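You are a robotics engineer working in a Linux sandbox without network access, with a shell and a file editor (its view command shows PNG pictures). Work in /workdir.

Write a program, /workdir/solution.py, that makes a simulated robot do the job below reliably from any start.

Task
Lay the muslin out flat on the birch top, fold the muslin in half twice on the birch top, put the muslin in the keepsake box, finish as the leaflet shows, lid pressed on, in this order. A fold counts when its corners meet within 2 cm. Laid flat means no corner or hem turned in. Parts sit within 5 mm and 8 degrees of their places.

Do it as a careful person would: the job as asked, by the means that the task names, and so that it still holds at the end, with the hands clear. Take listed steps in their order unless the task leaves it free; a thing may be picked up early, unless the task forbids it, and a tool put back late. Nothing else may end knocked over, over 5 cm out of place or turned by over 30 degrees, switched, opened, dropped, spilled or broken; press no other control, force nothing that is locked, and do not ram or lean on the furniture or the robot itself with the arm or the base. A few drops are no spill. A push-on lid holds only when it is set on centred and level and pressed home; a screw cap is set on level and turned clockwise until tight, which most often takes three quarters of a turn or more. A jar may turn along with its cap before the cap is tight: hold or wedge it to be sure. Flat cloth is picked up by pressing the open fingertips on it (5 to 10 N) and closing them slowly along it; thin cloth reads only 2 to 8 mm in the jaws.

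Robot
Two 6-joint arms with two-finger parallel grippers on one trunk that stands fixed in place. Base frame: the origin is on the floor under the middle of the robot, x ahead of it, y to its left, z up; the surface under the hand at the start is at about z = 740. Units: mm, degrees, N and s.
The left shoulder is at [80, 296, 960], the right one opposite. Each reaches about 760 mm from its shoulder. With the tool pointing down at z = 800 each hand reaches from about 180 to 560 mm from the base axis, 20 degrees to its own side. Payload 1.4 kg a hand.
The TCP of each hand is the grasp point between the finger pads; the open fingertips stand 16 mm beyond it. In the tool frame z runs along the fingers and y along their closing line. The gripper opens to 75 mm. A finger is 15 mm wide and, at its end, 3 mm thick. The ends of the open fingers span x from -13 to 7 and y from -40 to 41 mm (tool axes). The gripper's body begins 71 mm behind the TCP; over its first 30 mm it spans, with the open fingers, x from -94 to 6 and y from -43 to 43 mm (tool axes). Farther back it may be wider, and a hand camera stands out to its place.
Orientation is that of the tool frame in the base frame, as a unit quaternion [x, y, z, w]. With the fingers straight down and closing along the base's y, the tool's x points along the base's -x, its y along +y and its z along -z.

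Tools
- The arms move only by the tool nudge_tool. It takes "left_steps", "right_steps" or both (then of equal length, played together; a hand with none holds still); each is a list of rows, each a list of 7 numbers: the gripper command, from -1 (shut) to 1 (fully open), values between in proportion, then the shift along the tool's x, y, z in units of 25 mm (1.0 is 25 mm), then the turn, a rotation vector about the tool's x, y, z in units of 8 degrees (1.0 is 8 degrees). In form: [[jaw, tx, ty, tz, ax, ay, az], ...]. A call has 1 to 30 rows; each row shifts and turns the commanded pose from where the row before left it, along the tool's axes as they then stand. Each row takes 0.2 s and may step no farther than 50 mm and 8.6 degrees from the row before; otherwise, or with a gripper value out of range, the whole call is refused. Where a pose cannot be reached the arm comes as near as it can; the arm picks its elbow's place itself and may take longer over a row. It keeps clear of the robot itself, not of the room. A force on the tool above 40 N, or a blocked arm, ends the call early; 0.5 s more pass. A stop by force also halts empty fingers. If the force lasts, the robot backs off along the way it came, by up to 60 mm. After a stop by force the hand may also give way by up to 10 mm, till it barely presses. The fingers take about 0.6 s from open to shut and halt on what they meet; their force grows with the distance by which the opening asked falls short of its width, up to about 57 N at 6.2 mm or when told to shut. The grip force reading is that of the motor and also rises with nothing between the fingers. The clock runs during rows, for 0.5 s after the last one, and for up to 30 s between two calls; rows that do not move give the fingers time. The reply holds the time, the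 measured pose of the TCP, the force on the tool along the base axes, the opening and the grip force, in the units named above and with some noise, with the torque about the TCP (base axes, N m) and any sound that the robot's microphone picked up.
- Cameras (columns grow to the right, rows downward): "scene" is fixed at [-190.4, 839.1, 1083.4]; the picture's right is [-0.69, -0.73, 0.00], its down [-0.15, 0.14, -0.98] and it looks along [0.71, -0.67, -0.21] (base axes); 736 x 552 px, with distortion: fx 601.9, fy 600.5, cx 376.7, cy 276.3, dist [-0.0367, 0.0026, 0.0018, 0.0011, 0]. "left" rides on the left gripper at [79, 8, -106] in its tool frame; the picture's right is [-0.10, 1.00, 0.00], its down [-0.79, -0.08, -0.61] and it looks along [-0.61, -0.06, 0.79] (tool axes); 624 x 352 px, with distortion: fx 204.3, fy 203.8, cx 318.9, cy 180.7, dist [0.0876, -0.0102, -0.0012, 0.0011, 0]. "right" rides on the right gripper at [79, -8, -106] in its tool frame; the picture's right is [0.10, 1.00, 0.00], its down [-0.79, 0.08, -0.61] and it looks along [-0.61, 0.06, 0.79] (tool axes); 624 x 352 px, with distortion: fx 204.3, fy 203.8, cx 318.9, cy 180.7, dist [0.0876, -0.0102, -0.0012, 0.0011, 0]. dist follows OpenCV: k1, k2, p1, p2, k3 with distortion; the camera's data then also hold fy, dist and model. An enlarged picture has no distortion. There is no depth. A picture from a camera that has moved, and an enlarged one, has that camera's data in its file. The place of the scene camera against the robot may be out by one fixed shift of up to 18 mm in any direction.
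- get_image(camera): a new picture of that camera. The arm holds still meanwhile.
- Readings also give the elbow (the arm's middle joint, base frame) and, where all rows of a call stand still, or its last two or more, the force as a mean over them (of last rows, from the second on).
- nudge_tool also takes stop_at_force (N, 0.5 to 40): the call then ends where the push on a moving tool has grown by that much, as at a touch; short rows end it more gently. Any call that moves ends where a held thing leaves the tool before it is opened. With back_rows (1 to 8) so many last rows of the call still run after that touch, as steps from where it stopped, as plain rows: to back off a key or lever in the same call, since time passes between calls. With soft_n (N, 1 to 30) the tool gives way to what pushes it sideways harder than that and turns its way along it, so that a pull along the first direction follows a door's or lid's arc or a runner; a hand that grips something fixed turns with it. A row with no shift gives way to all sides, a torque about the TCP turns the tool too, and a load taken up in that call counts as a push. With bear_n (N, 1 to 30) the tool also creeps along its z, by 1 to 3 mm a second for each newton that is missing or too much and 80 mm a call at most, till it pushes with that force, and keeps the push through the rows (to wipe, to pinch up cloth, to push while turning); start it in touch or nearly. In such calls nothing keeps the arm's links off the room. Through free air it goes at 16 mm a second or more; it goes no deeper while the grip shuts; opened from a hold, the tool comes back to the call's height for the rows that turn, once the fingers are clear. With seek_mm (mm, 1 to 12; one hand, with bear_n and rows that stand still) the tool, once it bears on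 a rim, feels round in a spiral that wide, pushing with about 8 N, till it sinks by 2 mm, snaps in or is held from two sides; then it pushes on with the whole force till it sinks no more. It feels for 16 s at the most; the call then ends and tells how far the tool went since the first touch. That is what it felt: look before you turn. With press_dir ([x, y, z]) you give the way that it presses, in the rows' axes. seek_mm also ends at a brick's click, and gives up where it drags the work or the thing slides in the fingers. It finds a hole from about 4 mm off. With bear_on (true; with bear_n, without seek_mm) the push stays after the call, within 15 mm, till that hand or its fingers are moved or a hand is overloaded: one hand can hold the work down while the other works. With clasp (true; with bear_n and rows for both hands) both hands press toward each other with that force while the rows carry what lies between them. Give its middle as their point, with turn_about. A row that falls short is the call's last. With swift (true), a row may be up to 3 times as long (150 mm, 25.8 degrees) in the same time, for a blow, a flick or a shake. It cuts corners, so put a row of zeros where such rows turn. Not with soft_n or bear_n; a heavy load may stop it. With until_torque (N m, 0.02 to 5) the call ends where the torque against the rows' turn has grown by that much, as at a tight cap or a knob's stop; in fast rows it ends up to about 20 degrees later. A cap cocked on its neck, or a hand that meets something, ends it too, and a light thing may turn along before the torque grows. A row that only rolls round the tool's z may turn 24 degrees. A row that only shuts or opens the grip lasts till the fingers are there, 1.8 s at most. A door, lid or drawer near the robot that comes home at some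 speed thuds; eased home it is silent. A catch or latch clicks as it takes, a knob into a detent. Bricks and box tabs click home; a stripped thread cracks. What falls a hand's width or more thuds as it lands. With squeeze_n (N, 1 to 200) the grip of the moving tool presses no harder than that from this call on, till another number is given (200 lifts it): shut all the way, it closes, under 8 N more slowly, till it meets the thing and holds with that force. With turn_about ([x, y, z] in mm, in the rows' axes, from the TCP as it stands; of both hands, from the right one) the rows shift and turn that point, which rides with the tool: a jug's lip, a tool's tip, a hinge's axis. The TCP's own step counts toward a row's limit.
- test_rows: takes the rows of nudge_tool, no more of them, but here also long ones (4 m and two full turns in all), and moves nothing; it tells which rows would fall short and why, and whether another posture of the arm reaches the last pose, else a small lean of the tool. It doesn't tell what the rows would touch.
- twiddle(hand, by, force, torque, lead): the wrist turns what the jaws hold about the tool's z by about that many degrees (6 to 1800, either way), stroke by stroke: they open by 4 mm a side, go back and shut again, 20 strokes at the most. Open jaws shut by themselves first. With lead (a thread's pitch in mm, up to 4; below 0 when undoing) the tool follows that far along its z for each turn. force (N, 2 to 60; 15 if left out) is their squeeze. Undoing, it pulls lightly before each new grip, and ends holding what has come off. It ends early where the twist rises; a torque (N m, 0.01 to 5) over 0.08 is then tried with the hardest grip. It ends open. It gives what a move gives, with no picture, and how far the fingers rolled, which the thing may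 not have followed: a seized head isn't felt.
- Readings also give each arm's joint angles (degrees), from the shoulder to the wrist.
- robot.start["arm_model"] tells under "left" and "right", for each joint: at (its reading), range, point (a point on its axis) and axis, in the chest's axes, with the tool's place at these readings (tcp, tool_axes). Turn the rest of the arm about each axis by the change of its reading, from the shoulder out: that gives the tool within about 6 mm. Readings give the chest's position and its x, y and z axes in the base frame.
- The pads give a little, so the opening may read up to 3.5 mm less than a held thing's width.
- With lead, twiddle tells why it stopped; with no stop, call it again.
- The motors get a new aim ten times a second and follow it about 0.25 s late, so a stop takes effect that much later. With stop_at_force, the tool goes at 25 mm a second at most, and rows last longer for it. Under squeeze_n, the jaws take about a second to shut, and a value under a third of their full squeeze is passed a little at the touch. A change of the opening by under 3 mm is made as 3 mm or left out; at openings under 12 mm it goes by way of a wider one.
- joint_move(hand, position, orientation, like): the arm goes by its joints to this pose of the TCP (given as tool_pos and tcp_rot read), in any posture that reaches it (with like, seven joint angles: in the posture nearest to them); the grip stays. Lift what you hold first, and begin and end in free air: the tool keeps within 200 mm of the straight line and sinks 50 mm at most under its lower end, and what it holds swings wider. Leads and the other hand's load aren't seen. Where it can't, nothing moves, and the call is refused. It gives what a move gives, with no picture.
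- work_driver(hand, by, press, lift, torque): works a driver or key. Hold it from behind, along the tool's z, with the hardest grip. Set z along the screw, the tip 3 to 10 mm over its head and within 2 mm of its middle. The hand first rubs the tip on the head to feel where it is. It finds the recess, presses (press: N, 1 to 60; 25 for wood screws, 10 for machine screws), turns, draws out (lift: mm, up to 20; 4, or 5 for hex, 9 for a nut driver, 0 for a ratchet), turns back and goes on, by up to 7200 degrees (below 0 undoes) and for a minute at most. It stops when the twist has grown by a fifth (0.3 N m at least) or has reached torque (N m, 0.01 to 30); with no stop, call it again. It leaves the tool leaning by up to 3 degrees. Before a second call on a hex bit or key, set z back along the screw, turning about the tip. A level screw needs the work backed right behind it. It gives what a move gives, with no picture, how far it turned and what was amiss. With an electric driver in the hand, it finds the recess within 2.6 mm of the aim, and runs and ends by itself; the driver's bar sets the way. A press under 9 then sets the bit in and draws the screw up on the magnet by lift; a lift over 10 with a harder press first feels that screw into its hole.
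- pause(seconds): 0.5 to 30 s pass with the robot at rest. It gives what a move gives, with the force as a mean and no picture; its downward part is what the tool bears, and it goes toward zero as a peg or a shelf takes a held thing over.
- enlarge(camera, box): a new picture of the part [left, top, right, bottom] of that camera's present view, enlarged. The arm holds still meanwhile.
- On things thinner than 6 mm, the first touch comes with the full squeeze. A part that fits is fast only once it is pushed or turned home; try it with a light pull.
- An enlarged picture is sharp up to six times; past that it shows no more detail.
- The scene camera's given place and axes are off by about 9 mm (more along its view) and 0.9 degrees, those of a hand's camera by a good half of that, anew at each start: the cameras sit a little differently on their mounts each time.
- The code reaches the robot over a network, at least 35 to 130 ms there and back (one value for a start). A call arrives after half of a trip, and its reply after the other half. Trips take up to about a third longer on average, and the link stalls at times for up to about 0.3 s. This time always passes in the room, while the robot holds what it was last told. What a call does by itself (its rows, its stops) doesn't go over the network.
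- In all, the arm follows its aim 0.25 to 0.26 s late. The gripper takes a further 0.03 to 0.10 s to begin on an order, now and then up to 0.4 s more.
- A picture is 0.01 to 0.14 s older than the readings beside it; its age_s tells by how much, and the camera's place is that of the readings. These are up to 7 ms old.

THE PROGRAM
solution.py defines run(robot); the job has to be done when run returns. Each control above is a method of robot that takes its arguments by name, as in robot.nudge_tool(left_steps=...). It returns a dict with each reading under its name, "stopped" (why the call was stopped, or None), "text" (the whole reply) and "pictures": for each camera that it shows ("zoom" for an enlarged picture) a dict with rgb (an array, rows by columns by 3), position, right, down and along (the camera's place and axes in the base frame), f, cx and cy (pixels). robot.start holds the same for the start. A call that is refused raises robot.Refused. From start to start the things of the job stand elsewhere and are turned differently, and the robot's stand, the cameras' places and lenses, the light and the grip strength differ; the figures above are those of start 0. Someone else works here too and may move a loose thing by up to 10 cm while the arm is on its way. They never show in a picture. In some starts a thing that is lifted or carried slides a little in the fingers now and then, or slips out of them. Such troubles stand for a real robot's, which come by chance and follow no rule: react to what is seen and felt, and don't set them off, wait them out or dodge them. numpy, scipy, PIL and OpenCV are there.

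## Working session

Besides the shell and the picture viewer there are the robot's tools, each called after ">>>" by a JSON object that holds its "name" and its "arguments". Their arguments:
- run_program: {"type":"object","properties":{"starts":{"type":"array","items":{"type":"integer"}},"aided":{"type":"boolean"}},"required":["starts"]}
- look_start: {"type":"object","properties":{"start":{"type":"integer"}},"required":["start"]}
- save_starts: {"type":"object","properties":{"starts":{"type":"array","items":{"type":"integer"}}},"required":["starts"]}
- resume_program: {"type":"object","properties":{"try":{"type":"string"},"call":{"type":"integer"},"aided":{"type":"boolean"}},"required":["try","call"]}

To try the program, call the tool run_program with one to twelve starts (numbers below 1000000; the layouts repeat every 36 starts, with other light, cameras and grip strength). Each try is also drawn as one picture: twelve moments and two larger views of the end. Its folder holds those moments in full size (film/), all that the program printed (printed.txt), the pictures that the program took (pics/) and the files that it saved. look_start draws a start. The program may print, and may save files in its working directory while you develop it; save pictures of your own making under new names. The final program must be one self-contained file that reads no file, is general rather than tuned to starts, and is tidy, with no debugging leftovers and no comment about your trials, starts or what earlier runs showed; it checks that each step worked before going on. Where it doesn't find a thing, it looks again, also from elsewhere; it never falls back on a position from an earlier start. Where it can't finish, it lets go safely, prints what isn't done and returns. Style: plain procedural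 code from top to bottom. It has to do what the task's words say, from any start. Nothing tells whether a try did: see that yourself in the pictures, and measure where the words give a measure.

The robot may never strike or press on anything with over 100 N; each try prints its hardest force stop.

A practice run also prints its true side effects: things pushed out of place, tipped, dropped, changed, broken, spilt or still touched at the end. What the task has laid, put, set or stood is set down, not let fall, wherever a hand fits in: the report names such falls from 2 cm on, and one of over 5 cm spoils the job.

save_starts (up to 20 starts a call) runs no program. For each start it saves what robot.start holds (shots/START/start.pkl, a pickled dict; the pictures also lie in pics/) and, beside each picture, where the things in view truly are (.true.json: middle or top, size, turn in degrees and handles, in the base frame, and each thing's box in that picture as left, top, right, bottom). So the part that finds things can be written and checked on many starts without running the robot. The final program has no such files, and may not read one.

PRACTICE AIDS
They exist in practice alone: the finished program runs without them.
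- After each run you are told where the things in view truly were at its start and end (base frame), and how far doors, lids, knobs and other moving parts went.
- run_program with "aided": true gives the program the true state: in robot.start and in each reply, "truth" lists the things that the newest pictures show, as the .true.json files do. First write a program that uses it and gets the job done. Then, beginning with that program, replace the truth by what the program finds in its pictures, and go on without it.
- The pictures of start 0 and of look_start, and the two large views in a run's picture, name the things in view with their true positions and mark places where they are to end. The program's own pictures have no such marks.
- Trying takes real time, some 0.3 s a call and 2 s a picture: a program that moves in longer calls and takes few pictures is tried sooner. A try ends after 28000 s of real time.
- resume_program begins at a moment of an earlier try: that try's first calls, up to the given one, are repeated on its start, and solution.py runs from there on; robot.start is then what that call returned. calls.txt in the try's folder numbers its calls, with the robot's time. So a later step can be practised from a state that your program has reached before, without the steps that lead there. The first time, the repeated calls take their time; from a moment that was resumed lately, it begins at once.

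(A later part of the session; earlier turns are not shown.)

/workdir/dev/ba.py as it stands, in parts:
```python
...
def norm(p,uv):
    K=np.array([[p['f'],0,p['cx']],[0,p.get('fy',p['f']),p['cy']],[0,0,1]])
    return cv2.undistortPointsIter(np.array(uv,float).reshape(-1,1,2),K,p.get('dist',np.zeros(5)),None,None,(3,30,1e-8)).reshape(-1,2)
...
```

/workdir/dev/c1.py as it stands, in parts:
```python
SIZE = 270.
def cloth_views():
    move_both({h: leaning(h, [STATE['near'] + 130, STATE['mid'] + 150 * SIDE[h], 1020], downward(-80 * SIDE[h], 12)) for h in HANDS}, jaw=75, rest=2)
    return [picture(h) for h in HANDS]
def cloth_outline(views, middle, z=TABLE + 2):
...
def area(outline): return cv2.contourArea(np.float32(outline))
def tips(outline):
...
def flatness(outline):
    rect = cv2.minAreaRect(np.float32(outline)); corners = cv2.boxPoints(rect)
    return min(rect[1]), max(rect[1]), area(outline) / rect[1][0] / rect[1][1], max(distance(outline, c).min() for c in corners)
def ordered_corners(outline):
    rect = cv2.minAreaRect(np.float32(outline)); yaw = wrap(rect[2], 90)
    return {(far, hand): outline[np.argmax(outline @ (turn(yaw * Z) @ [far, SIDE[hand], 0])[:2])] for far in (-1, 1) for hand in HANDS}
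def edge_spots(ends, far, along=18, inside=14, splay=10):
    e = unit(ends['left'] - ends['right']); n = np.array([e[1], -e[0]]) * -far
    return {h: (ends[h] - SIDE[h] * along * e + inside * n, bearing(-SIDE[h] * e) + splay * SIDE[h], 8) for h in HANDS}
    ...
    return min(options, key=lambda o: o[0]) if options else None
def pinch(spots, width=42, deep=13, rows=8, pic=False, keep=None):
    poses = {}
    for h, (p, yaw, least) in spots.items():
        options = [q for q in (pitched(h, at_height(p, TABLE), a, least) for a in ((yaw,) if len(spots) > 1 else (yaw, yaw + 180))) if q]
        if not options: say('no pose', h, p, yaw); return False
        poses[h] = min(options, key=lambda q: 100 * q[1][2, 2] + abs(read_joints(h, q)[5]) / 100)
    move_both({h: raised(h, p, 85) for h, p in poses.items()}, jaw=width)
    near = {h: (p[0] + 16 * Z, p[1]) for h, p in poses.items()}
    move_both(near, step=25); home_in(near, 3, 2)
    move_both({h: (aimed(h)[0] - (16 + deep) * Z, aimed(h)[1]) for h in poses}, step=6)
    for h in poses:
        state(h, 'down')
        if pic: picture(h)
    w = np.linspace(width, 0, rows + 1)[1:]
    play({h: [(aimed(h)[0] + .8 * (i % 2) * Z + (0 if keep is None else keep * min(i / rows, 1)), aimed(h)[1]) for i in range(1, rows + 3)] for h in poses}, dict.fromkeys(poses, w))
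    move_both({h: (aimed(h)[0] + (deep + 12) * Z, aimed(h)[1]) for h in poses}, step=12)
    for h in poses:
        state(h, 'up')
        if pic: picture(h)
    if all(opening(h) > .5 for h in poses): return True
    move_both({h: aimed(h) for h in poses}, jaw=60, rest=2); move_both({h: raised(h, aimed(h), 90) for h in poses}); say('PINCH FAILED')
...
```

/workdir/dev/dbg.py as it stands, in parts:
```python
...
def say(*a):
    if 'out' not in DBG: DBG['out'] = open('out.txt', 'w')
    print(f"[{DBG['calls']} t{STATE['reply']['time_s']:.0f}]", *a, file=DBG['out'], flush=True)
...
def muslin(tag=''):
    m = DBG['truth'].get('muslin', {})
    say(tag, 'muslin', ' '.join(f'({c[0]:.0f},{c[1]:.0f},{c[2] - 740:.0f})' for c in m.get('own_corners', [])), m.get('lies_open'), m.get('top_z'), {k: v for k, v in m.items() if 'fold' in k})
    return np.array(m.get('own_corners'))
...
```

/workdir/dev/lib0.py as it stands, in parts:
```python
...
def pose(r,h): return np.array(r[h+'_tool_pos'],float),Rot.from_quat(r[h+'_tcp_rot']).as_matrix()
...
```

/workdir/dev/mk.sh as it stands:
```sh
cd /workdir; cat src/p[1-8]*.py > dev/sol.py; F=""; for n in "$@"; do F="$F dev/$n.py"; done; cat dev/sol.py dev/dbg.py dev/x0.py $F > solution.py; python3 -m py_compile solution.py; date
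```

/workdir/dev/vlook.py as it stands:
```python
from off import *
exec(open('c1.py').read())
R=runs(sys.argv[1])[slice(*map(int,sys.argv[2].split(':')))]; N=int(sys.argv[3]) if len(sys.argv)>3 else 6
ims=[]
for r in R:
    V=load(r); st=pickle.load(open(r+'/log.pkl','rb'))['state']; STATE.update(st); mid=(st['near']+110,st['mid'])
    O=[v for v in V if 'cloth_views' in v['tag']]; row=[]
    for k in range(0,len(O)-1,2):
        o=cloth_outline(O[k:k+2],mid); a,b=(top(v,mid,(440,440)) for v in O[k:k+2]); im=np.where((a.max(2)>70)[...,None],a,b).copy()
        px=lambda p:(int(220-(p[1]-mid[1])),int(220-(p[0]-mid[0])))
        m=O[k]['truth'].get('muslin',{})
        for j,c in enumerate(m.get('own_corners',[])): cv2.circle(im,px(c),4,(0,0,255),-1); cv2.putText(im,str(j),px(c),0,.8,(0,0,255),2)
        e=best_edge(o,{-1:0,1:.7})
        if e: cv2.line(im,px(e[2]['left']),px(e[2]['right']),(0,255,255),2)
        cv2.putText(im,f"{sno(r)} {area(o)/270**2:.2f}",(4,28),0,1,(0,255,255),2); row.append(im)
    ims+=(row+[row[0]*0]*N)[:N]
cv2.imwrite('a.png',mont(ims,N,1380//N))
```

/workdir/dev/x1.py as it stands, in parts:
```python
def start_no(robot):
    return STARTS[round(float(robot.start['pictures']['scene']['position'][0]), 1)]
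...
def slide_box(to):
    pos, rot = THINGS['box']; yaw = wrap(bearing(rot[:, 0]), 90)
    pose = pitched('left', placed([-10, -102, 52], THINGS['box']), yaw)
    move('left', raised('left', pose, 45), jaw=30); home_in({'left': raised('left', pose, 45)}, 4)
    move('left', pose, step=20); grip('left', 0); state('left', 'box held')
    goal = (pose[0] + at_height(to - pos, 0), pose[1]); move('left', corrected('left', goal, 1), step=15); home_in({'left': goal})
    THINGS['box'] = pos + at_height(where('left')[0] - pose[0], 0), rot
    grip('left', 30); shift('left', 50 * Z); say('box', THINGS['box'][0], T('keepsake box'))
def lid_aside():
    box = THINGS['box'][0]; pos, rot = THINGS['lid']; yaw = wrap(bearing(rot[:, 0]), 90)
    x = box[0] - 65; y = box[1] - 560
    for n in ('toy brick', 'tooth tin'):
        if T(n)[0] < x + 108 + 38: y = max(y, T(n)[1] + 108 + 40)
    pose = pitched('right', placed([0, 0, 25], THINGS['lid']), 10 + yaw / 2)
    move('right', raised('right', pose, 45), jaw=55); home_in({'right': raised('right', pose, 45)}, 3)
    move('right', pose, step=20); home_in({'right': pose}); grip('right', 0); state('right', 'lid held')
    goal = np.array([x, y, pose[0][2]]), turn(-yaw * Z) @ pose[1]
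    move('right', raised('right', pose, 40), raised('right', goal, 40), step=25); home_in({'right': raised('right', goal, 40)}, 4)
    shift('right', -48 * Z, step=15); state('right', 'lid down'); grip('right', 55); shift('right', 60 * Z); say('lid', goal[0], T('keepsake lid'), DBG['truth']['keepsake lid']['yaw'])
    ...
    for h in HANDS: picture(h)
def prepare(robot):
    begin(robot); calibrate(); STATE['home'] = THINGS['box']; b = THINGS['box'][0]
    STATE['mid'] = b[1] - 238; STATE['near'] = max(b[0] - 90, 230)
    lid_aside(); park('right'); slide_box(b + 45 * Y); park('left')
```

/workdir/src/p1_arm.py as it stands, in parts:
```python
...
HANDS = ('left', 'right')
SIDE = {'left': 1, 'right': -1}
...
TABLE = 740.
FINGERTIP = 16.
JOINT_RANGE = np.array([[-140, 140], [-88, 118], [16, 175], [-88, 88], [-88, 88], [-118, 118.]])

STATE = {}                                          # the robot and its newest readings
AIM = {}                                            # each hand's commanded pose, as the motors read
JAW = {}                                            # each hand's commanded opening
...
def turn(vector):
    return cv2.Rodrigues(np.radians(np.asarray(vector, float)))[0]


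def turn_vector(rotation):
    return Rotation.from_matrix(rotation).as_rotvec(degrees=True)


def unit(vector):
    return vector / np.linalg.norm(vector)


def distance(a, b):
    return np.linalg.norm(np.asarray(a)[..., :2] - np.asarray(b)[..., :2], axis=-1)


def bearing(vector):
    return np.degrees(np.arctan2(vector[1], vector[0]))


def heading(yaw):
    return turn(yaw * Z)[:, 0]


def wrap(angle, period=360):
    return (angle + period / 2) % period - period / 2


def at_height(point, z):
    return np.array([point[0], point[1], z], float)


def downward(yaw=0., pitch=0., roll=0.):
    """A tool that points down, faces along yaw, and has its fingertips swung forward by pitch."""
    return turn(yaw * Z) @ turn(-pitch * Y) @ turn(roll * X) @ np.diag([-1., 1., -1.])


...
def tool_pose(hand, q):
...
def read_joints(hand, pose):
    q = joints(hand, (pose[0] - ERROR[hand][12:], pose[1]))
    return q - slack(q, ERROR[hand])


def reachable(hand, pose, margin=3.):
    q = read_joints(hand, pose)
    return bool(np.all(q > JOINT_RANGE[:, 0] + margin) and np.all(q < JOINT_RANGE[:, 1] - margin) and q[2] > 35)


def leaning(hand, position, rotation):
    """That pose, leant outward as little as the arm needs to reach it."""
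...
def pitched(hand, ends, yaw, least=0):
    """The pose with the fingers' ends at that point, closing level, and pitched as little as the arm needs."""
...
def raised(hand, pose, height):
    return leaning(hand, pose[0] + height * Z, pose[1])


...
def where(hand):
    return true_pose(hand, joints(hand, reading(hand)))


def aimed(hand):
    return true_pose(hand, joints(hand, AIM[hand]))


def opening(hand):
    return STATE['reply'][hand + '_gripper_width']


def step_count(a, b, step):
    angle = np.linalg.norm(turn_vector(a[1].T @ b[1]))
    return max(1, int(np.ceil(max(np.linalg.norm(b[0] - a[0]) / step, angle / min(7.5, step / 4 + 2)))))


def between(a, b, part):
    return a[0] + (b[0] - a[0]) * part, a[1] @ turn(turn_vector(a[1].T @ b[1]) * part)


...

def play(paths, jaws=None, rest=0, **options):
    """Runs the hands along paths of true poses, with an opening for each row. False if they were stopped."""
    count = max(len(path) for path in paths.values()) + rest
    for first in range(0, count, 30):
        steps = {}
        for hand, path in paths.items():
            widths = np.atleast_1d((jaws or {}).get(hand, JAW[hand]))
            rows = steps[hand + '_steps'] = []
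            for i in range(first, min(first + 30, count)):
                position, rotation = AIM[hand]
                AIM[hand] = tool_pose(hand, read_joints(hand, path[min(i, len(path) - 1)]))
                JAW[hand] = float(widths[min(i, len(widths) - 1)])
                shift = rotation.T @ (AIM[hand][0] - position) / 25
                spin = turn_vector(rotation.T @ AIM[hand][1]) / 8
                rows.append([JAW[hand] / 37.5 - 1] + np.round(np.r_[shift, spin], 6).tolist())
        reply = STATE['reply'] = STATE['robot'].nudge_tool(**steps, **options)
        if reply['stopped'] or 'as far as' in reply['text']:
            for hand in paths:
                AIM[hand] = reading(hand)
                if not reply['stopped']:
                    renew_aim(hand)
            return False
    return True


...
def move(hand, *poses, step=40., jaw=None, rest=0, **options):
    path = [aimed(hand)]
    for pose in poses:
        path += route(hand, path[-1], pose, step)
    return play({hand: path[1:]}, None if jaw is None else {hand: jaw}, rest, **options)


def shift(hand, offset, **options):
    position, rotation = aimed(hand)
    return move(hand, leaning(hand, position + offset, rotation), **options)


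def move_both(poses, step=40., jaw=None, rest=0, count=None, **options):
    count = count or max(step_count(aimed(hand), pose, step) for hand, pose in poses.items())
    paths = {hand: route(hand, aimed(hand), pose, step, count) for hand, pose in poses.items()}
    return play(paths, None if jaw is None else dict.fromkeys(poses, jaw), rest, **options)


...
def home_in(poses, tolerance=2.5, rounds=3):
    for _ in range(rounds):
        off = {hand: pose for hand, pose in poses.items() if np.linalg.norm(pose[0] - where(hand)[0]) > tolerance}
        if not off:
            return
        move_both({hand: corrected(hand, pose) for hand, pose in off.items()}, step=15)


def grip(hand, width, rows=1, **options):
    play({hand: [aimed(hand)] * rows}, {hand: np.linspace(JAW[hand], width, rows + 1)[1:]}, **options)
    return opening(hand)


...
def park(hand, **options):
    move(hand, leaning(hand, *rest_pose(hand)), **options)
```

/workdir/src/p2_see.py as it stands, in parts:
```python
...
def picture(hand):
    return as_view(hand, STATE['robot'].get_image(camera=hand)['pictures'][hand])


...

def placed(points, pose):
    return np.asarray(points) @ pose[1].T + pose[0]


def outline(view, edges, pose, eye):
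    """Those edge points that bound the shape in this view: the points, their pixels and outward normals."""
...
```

```bash
cd /workdir
python3 - <<'E'
s=open('src/p1_arm.py').read()
s=s.replace("""JOINT_RANGE = np.array([[-140, 140], [-88, 118], [16, 175], [-88, 88], [-88, 88], [-118, 118.]])
""","""JOINT_RANGE = np.array([[-140, 140], [-88, 118], [16, 175], [-88, 88], [-88, 88], [-118, 118.]])
HAND_HULL = np.array([[79, 0, -106], [-94, -43, -71], [-94, 43, -71], [6, -43, -71], [6, 43, -71.]])
TRUNK_FRONT, TRUNK_TOP = 190., 895.
""")
s=s.replace("""    q = read_joints(hand, pose)
    return bool(np.all(q > JOINT_RANGE[:, 0] + margin) and np.all(q < JOINT_RANGE[:, 1] - margin) and q[2] > 35)
""","""    q, hull = read_joints(hand, pose), placed(HAND_HULL, pose)
    return bool(np.all(q > JOINT_RANGE[:, 0] + margin) and np.all(q < JOINT_RANGE[:, 1] - margin) and q[2] > 35
                and np.all((hull[:, 0] > TRUNK_FRONT + margin) | (hull[:, 2] > TRUNK_TOP)))
""")
s=s.replace("""def downward(yaw=0.""","""def placed(points, pose):
    return np.asarray(points) @ pose[1].T + pose[0]


def downward(yaw=0.""")
a=s.index("def play(paths"); b=s.index("        if reply['stopped'] or")
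s=s[:a]+'''def rows_for(paths, jaw):
    """The rows that take the hands along their paths; long steps are split, and AIM and JAW follow."""
    rows = {hand: [] for hand in paths}
    JAW.update({} if jaw is None else dict.fromkeys(paths, float(jaw)))
    for i in range(max(len(path) for path in paths.values())):
        legs = {hand: (AIM[hand], tool_pose(hand, read_joints(hand, path[min(i, len(path) - 1)])))
                for hand, path in paths.items()}
        count = max(step_count(*leg, 48, 8.3) for leg in legs.values())
        for hand, leg in legs.items():
            for part in np.arange(1, count + 1) / count:
                (position, rotation), AIM[hand] = AIM[hand], between(*leg, part)
                step = np.r_[rotation.T @ (AIM[hand][0] - position) / 25, turn_vector(rotation.T @ AIM[hand][1]) / 8]
                rows[hand].append([JAW[hand] / 37.5 - 1] + np.round(step, 6).tolist())
    return rows


def play(paths, jaw=None, rest=0, **options):
    """Runs the hands along paths of true poses. False if they were stopped on the way."""
    rows = rows_for({hand: path + path[-1:] * rest for hand, path in paths.items()}, jaw)
    for first in range(0, max(map(len, rows.values())), 30):
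        steps = {hand + '_steps': rows[hand][first:first + 30] for hand in paths}
        reply = STATE['reply'] = STATE['robot'].nudge_tool(**steps, **options)
'''+s[b:]
s=s.replace("""def step_count(a, b, step):
    angle = np.linalg.norm(turn_vector(a[1].T @ b[1]))
    return max(1, int(np.ceil(max(np.linalg.norm(b[0] - a[0]) / step, angle / min(7.5, step / 4 + 2)))))
""","""def step_count(a, b, step, spin=None):
    angle = np.linalg.norm(turn_vector(a[1].T @ b[1]))
    return max(1, int(np.ceil(max(np.linalg.norm(b[0] - a[0]) / step, angle / (spin or min(7.5, step / 4 + 2))))))
""")
s=s.replace("return play({hand: path[1:]}, None if jaw is None else {hand: jaw}, rest, **options)","return play({hand: path[1:]}, jaw, rest, **options)")
s=s.replace("return play(paths, None if jaw is None else dict.fromkeys(poses, jaw), rest, **options)","return play(paths, jaw, rest, **options)")
s=s.replace("""def grip(hand, width, rows=1, **options):
    play({hand: [aimed(hand)] * rows}, {hand: np.linspace(JAW[hand], width, rows + 1)[1:]}, **options)
    return opening(hand)
""",'''def grip(hands, *widths, **options):
    """Sets the fingers to these openings in turn, with the arms at rest."""
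    rows = [[width / 37.5 - 1, 0, 0, 0, 0, 0, 0] for width in widths]
    STATE['reply'] = STATE['robot'].nudge_tool(**{hand + '_steps': rows for hand in hands}, **options)
    JAW.update(dict.fromkeys(hands, float(widths[-1])))
''')
open('src/p1_arm.py','w').write(s)
s=open('src/p2_see.py').read()
s=s.replace("""def placed(points, pose):
    return np.asarray(points) @ pose[1].T + pose[0]


""","")
open('src/p2_see.py','w').write(s)
s=open('dev/x1.py').read()
s=s[:s.index('def pinch(')]+s[s.index('def prepare'):]
s=s.replace("grip('left',","grip(['left'],").replace("grip('right',","grip(['right'],").replace("x = box[0] - 65;","x = max(box[0] - 65, 235);")
s=s.replace("STATE['mid'] = b[1] - 238; STATE['near'] = max(b[0] - 90, 230)","STATE['mid'] = b[1] - 228; STATE['near'] = max(b[0] - 90, 245)").replace("b + 45 * Y","b + 55 * Y")
open('dev/x1.py','w').write(s)
s=open('dev/c1.py').read()
s=s[:s.index('def edge_spots')]
s+='''def edge_spots(ends, far, reach=35, width=42, along=18, splay=10):
    e = unit(ends['left'] - ends['right']); n = np.array([e[1], -e[0]]) * -far
    return {h: (ends[h] - SIDE[h] * along * e + (reach - width / 2) * n, bearing(-SIDE[h] * e) + splay * SIDE[h], 8) for h in HANDS}
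def in_corridor(p): return abs(p[1] - STATE['mid']) < 165 and 225 < p[0] < STATE['near'] + 320
def best_edge(outline, bias):
    T = [t for t in tips(outline) if in_corridor(t['at'])]; options = []
    for a in T:
        for b in T:
            e = a['at'] - b['at']; d = np.linalg.norm(e)
            if not 205 < d < 285 or abs(bearing(e) - 90) > 55: continue
            depth = (outline - a['at']) @ [e[1], -e[0]] / d
            far = -1 if depth.max() > -depth.min() else 1
            ends = {'left': a['at'], 'right': b['at']}; spots = edge_spots(ends, far, along=min(18, d / 2 - 97))
            if any(pitched(h, at_height(p, TABLE), yaw, least) is None for h, (p, yaw, least) in spots.items()): continue
            line = np.linspace(a['at'], b['at'], 20); bent = np.mean(np.minimum(distance(line[:, None], outline[None]).min(1), 20))
            cost = abs(d - 265) / 40 + a['blunt'] + b['blunt'] + min(depth.max(), -depth.min()) / 40 + bent / 8 + bias[far]
            options.append((cost, far, ends, min(18, d / 2 - 97)))
    return min(options, key=lambda o: o[0]) if options else None
def pinch(spots, width=42, deep=12, pic=False):
    poses = {}
    for h, (p, yaw, least) in spots.items():
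        options = [q for q in (pitched(h, at_height(p, TABLE), a, least) for a in np.atleast_1d(yaw)) if q]
        if not options: say('no pose', h, p, yaw); return False
        poses[h] = options[0]
    move_both({h: raised(h, p, 85) for h, p in poses.items()}, jaw=width)
    near = {h: (p[0] + 14 * Z, p[1]) for h, p in poses.items()}
    move_both(near, step=25); home_in(near, 2.5, 2)
    move_both({h: (aimed(h)[0] - (14 + deep) * Z, aimed(h)[1]) for h in poses}, step=6)
    for h in poses:
        say('  down', h, where(h)[0] - poses[h][0], STATE['reply'][h + '_wrist_force'][2])
        if pic: picture(h)
    grip(poses, *np.linspace(width, 13, int(width / 8))[1:], 0, 0)
    move_both({h: (aimed(h)[0] + (deep + 14) * Z, aimed(h)[1]) for h in poses}, step=12)
    say('  up', [(opening(h), STATE['reply'][h + '_grip_force']) for h in poses])
    if pic: [picture(h) for h in poses]
    if all(opening(h) > .5 for h in poses): return True
    let_go(poses); say('PINCH FAILED')
def pair(x, z, half, tilt=0, yaws=(-80, 80)):
    return {h: leaning(h, [x, STATE['mid'] + half * SIDE[h], z], turn(-tilt * Y) @ downward(yaw, 8)) for h, yaw in zip(HANDS, yaws)}
def let_go(poses, back=0 * X):
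    grip(poses, 75)
    move_both({h: leaning(h, aimed(h)[0] + back + 100 * Z, aimed(h)[1]) for h in poses}, step=30)
def lay(height, tilt, yaws=(-80, 80)):
    x0 = STATE['near'] + 10; robot = STATE['robot']
    half = np.clip(distance(where('left')[0], where('right')[0]) / 2, 99, 112)
    move_both({h: leaning(h, at_height(aimed(h)[0], 860), aimed(h)[1]) for h in HANDS})
    move_both(pair(x0 + 115, 920, half, 0, yaws)); move_both(pair(x0 + 115, 1030, half, 0, yaws), rest=1)
    while half < 142:
        half += 7; move_both(pair(x0 + 115, 1030, half, 0, yaws))
        lag = 2 * half - distance(where('left')[0], where('right')[0])
        if lag > 15: break
    span = 2 * half - lag; say('span %.0f lag %.0f' % (span, lag), opening('left'), opening('right')); muslin('hang'); robot.get_image(camera='scene')
    half = span / 2 + 2
    prof = [(0, 990), (25, 965), (55, 950), (90, 940), (125, 927), (160, 910), (195, 888), (225, 862), (255, 832), (280, max(802, 770 + height)), (300, max(782, 760 + height)), (315, 756 + height)]
    move_both(pair(x0 + 315, 1010, half, 0, yaws))
    P = [pair(x0 + 315 - d, z, half, tilt * d / 315, yaws) for d, z in prof]
    play({h: [p[h] for p in P] for h in HANDS}, rest=1); muslin('laid'); say('  tcp', *[where(h)[0] for h in HANDS])
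    let_go(HANDS); muslin('released'); return span
def tip_spot(tip, reach, width, across):
    a = tip['inward']
    if across: return tip['at'] + (reach - width / 2) * heading(a)[:2], a + 90
    return tip['at'] + 12 * heading(a)[:2], a
def facing(yaw, wanted): return wanted + wrap(yaw - wanted, 180)
def two_tips(outline, across, height):
    T = [t for t in tips(outline) if in_corridor(t['at'])]
    tip = min(T, key=lambda t: t['blunt'] + (t['at'][0] + .3 * t['at'][1]) / 30); say('tip', tip['at'], tip['inward'])
    park('left'); p, yaw = tip_spot(tip, 30, 38, True)
    if not pinch({'right': (p, [facing(yaw, 50), facing(yaw, 50) - 180], 0)}, 38): return
    p0, r0 = aimed('right'); yaw = bearing(-r0[:, 0])
    move('right', (p0 + 40 * Z, r0), leaning('right', [max(p0[0] - 30, 270), min(p0[1] - 110, STATE['mid'] - 130), 850], downward(yaw, 10)), step=25); muslin('right up')
    views = []
    for x in (60, 200):
        move('left', leaning('left', [STATE['near'] + x, STATE['mid'] + 130, 1000], downward(-80, 5)), jaw=75, rest=2); views.append(picture('left'))
    o = cloth_outline(views, (STATE['near'] + 130, STATE['mid']))
    T = [t for t in tips(o) if in_corridor(t['at']) and distance(t['at'], where('right')[0]) > 180]
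    if T:
        tip = min(T, key=lambda t: t['blunt'] - t['at'][1] / 25); say('tip2', tip['at'], tip['inward']); p, yaw = tip_spot(tip, 28, 38, across)
        yaw = facing(yaw, -30)
        if pinch({'left': (p, yaw, 0)}, 38, pic=True):
            muslin('both'); return lay(height, 0, (np.clip(yaw + wrap(-45 - tip['inward']), -100, 30), 80))
    say('no second tip'); shift('right', -70 * Z); let_go(['right'])
def flip_one(outline):
    h = 'left'
    tip = min([t for t in tips(outline) if in_corridor(t['at'])], key=lambda t: t['blunt'] + t['at'][0] / 60); say('tip', tip['at'], tip['inward'])
    park('right'); p, yaw = tip_spot(tip, 30, 38, True)
    a = np.array([STATE['near'] + 15, STATE['mid'] + 100, 0]); b = np.array([STATE['near'] + 300, STATE['mid'] - 100, 0])
    if abs(wrap(bearing(b - a) - tip['inward'])) > 90: a, b = b, a
    change = wrap(bearing(b - a) - tip['inward']); yaw = facing(yaw, -30 - change / 2)
    if not pinch({h: (p, yaw, 0)}, 38): return
    yaw = np.clip(yaw + change, -120, 60); say('yaw', yaw, change)
    shift(h, 120 * Z); move(h, leaning(h, at_height((a + b) / 2, 1110), downward(yaw)), rest=2); muslin('hang1'); STATE['robot'].get_image(camera='scene')
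    prof = [(-.1, 1100), (0, 1050), (.1, 1020), (.25, 990), (.4, 960), (.55, 920), (.7, 870), (.85, 815), (1, 785)]
    move(h, *[leaning(h, at_height(a + (b - a) * f, z), downward(yaw)) for f, z in prof], rest=1); muslin('laid1')
    let_go([h]); muslin('released1')
def look(tag):
    views = cloth_views(); o = cloth_outline(views, (STATE['near'] + 130, STATE['mid'])); muslin('look ' + tag)
    say('   area %.2f' % (area(o) / SIZE ** 2), 'flat', np.round(flatness(o), 2).tolist()); return o
'''
open('dev/c1.py','w').write(s)
E
cat > dev/e10.py <<'E'
TRIALS = [(24, 36, 10, 0), (24, 36, 30, 0), (18, 34, 10, 0), (35, 42, 35, 0), (24, 36, 20, 30), (18, 34, 25, 0), (29, 38, 45, 0)]
def main(robot):
    s = start_no(robot); prepare(robot); i = [0, 8, 12, 22, 26, 31, 29, 1, 5, 15, 33, 24].index(s); v = i % 3; say('variant', v)
    bias = {-1: 0, 1: 0}; k = i
    for n in range(9):
        o = look(str(n)); A = area(o) / SIZE ** 2
        try:
            if A > .76:
                C = ordered_corners(o)
                if distance(C[1, 'left'], C[1, 'right']) > 250:
                    reach, width, height, tilt = TRIALS[k % len(TRIALS)]; k += 1; say('TRIAL', reach, width, height, tilt)
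                    if pinch(edge_spots({h: C[1, h] for h in HANDS}, 1, reach, width), width, pic=True): lay(height, tilt)
                    continue
            edge = best_edge(o, bias); say('edge', edge)
            if n == 0 and v == 2: flip_one(o)
            elif A < .3 or edge is None or edge[0] > 4.5: two_tips(o, v != 1, 20); bias = {-1: 0, 1: 0}
            elif pinch(edge_spots(edge[2], edge[1], 29, 38, edge[3]), 38):
                span = lay(20, 0); bias = {-1: 3 if span > 262 else bias[-1] + .7 if edge[1] < 0 else 0, 1: 0}
            else: bias[edge[1]] += .7
        except RuntimeError as e:
            say('ERR', e); grip(HANDS, 75); move_both({h: leaning(h, at_height(aimed(h)[0], 950), aimed(h)[1]) for h in HANDS})
    look('end')
E
bash dev/mk.sh x1 c1 e10; sed -i "s/e=best_edge(o,{-1:0,1:.7})/e=best_edge(o,{-1:0,1:0})/" dev/vlook.py; cd dev; OMP_NUM_THREADS=1 python3 vlook.py 13 0:2
```

```text
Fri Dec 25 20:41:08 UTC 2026
```

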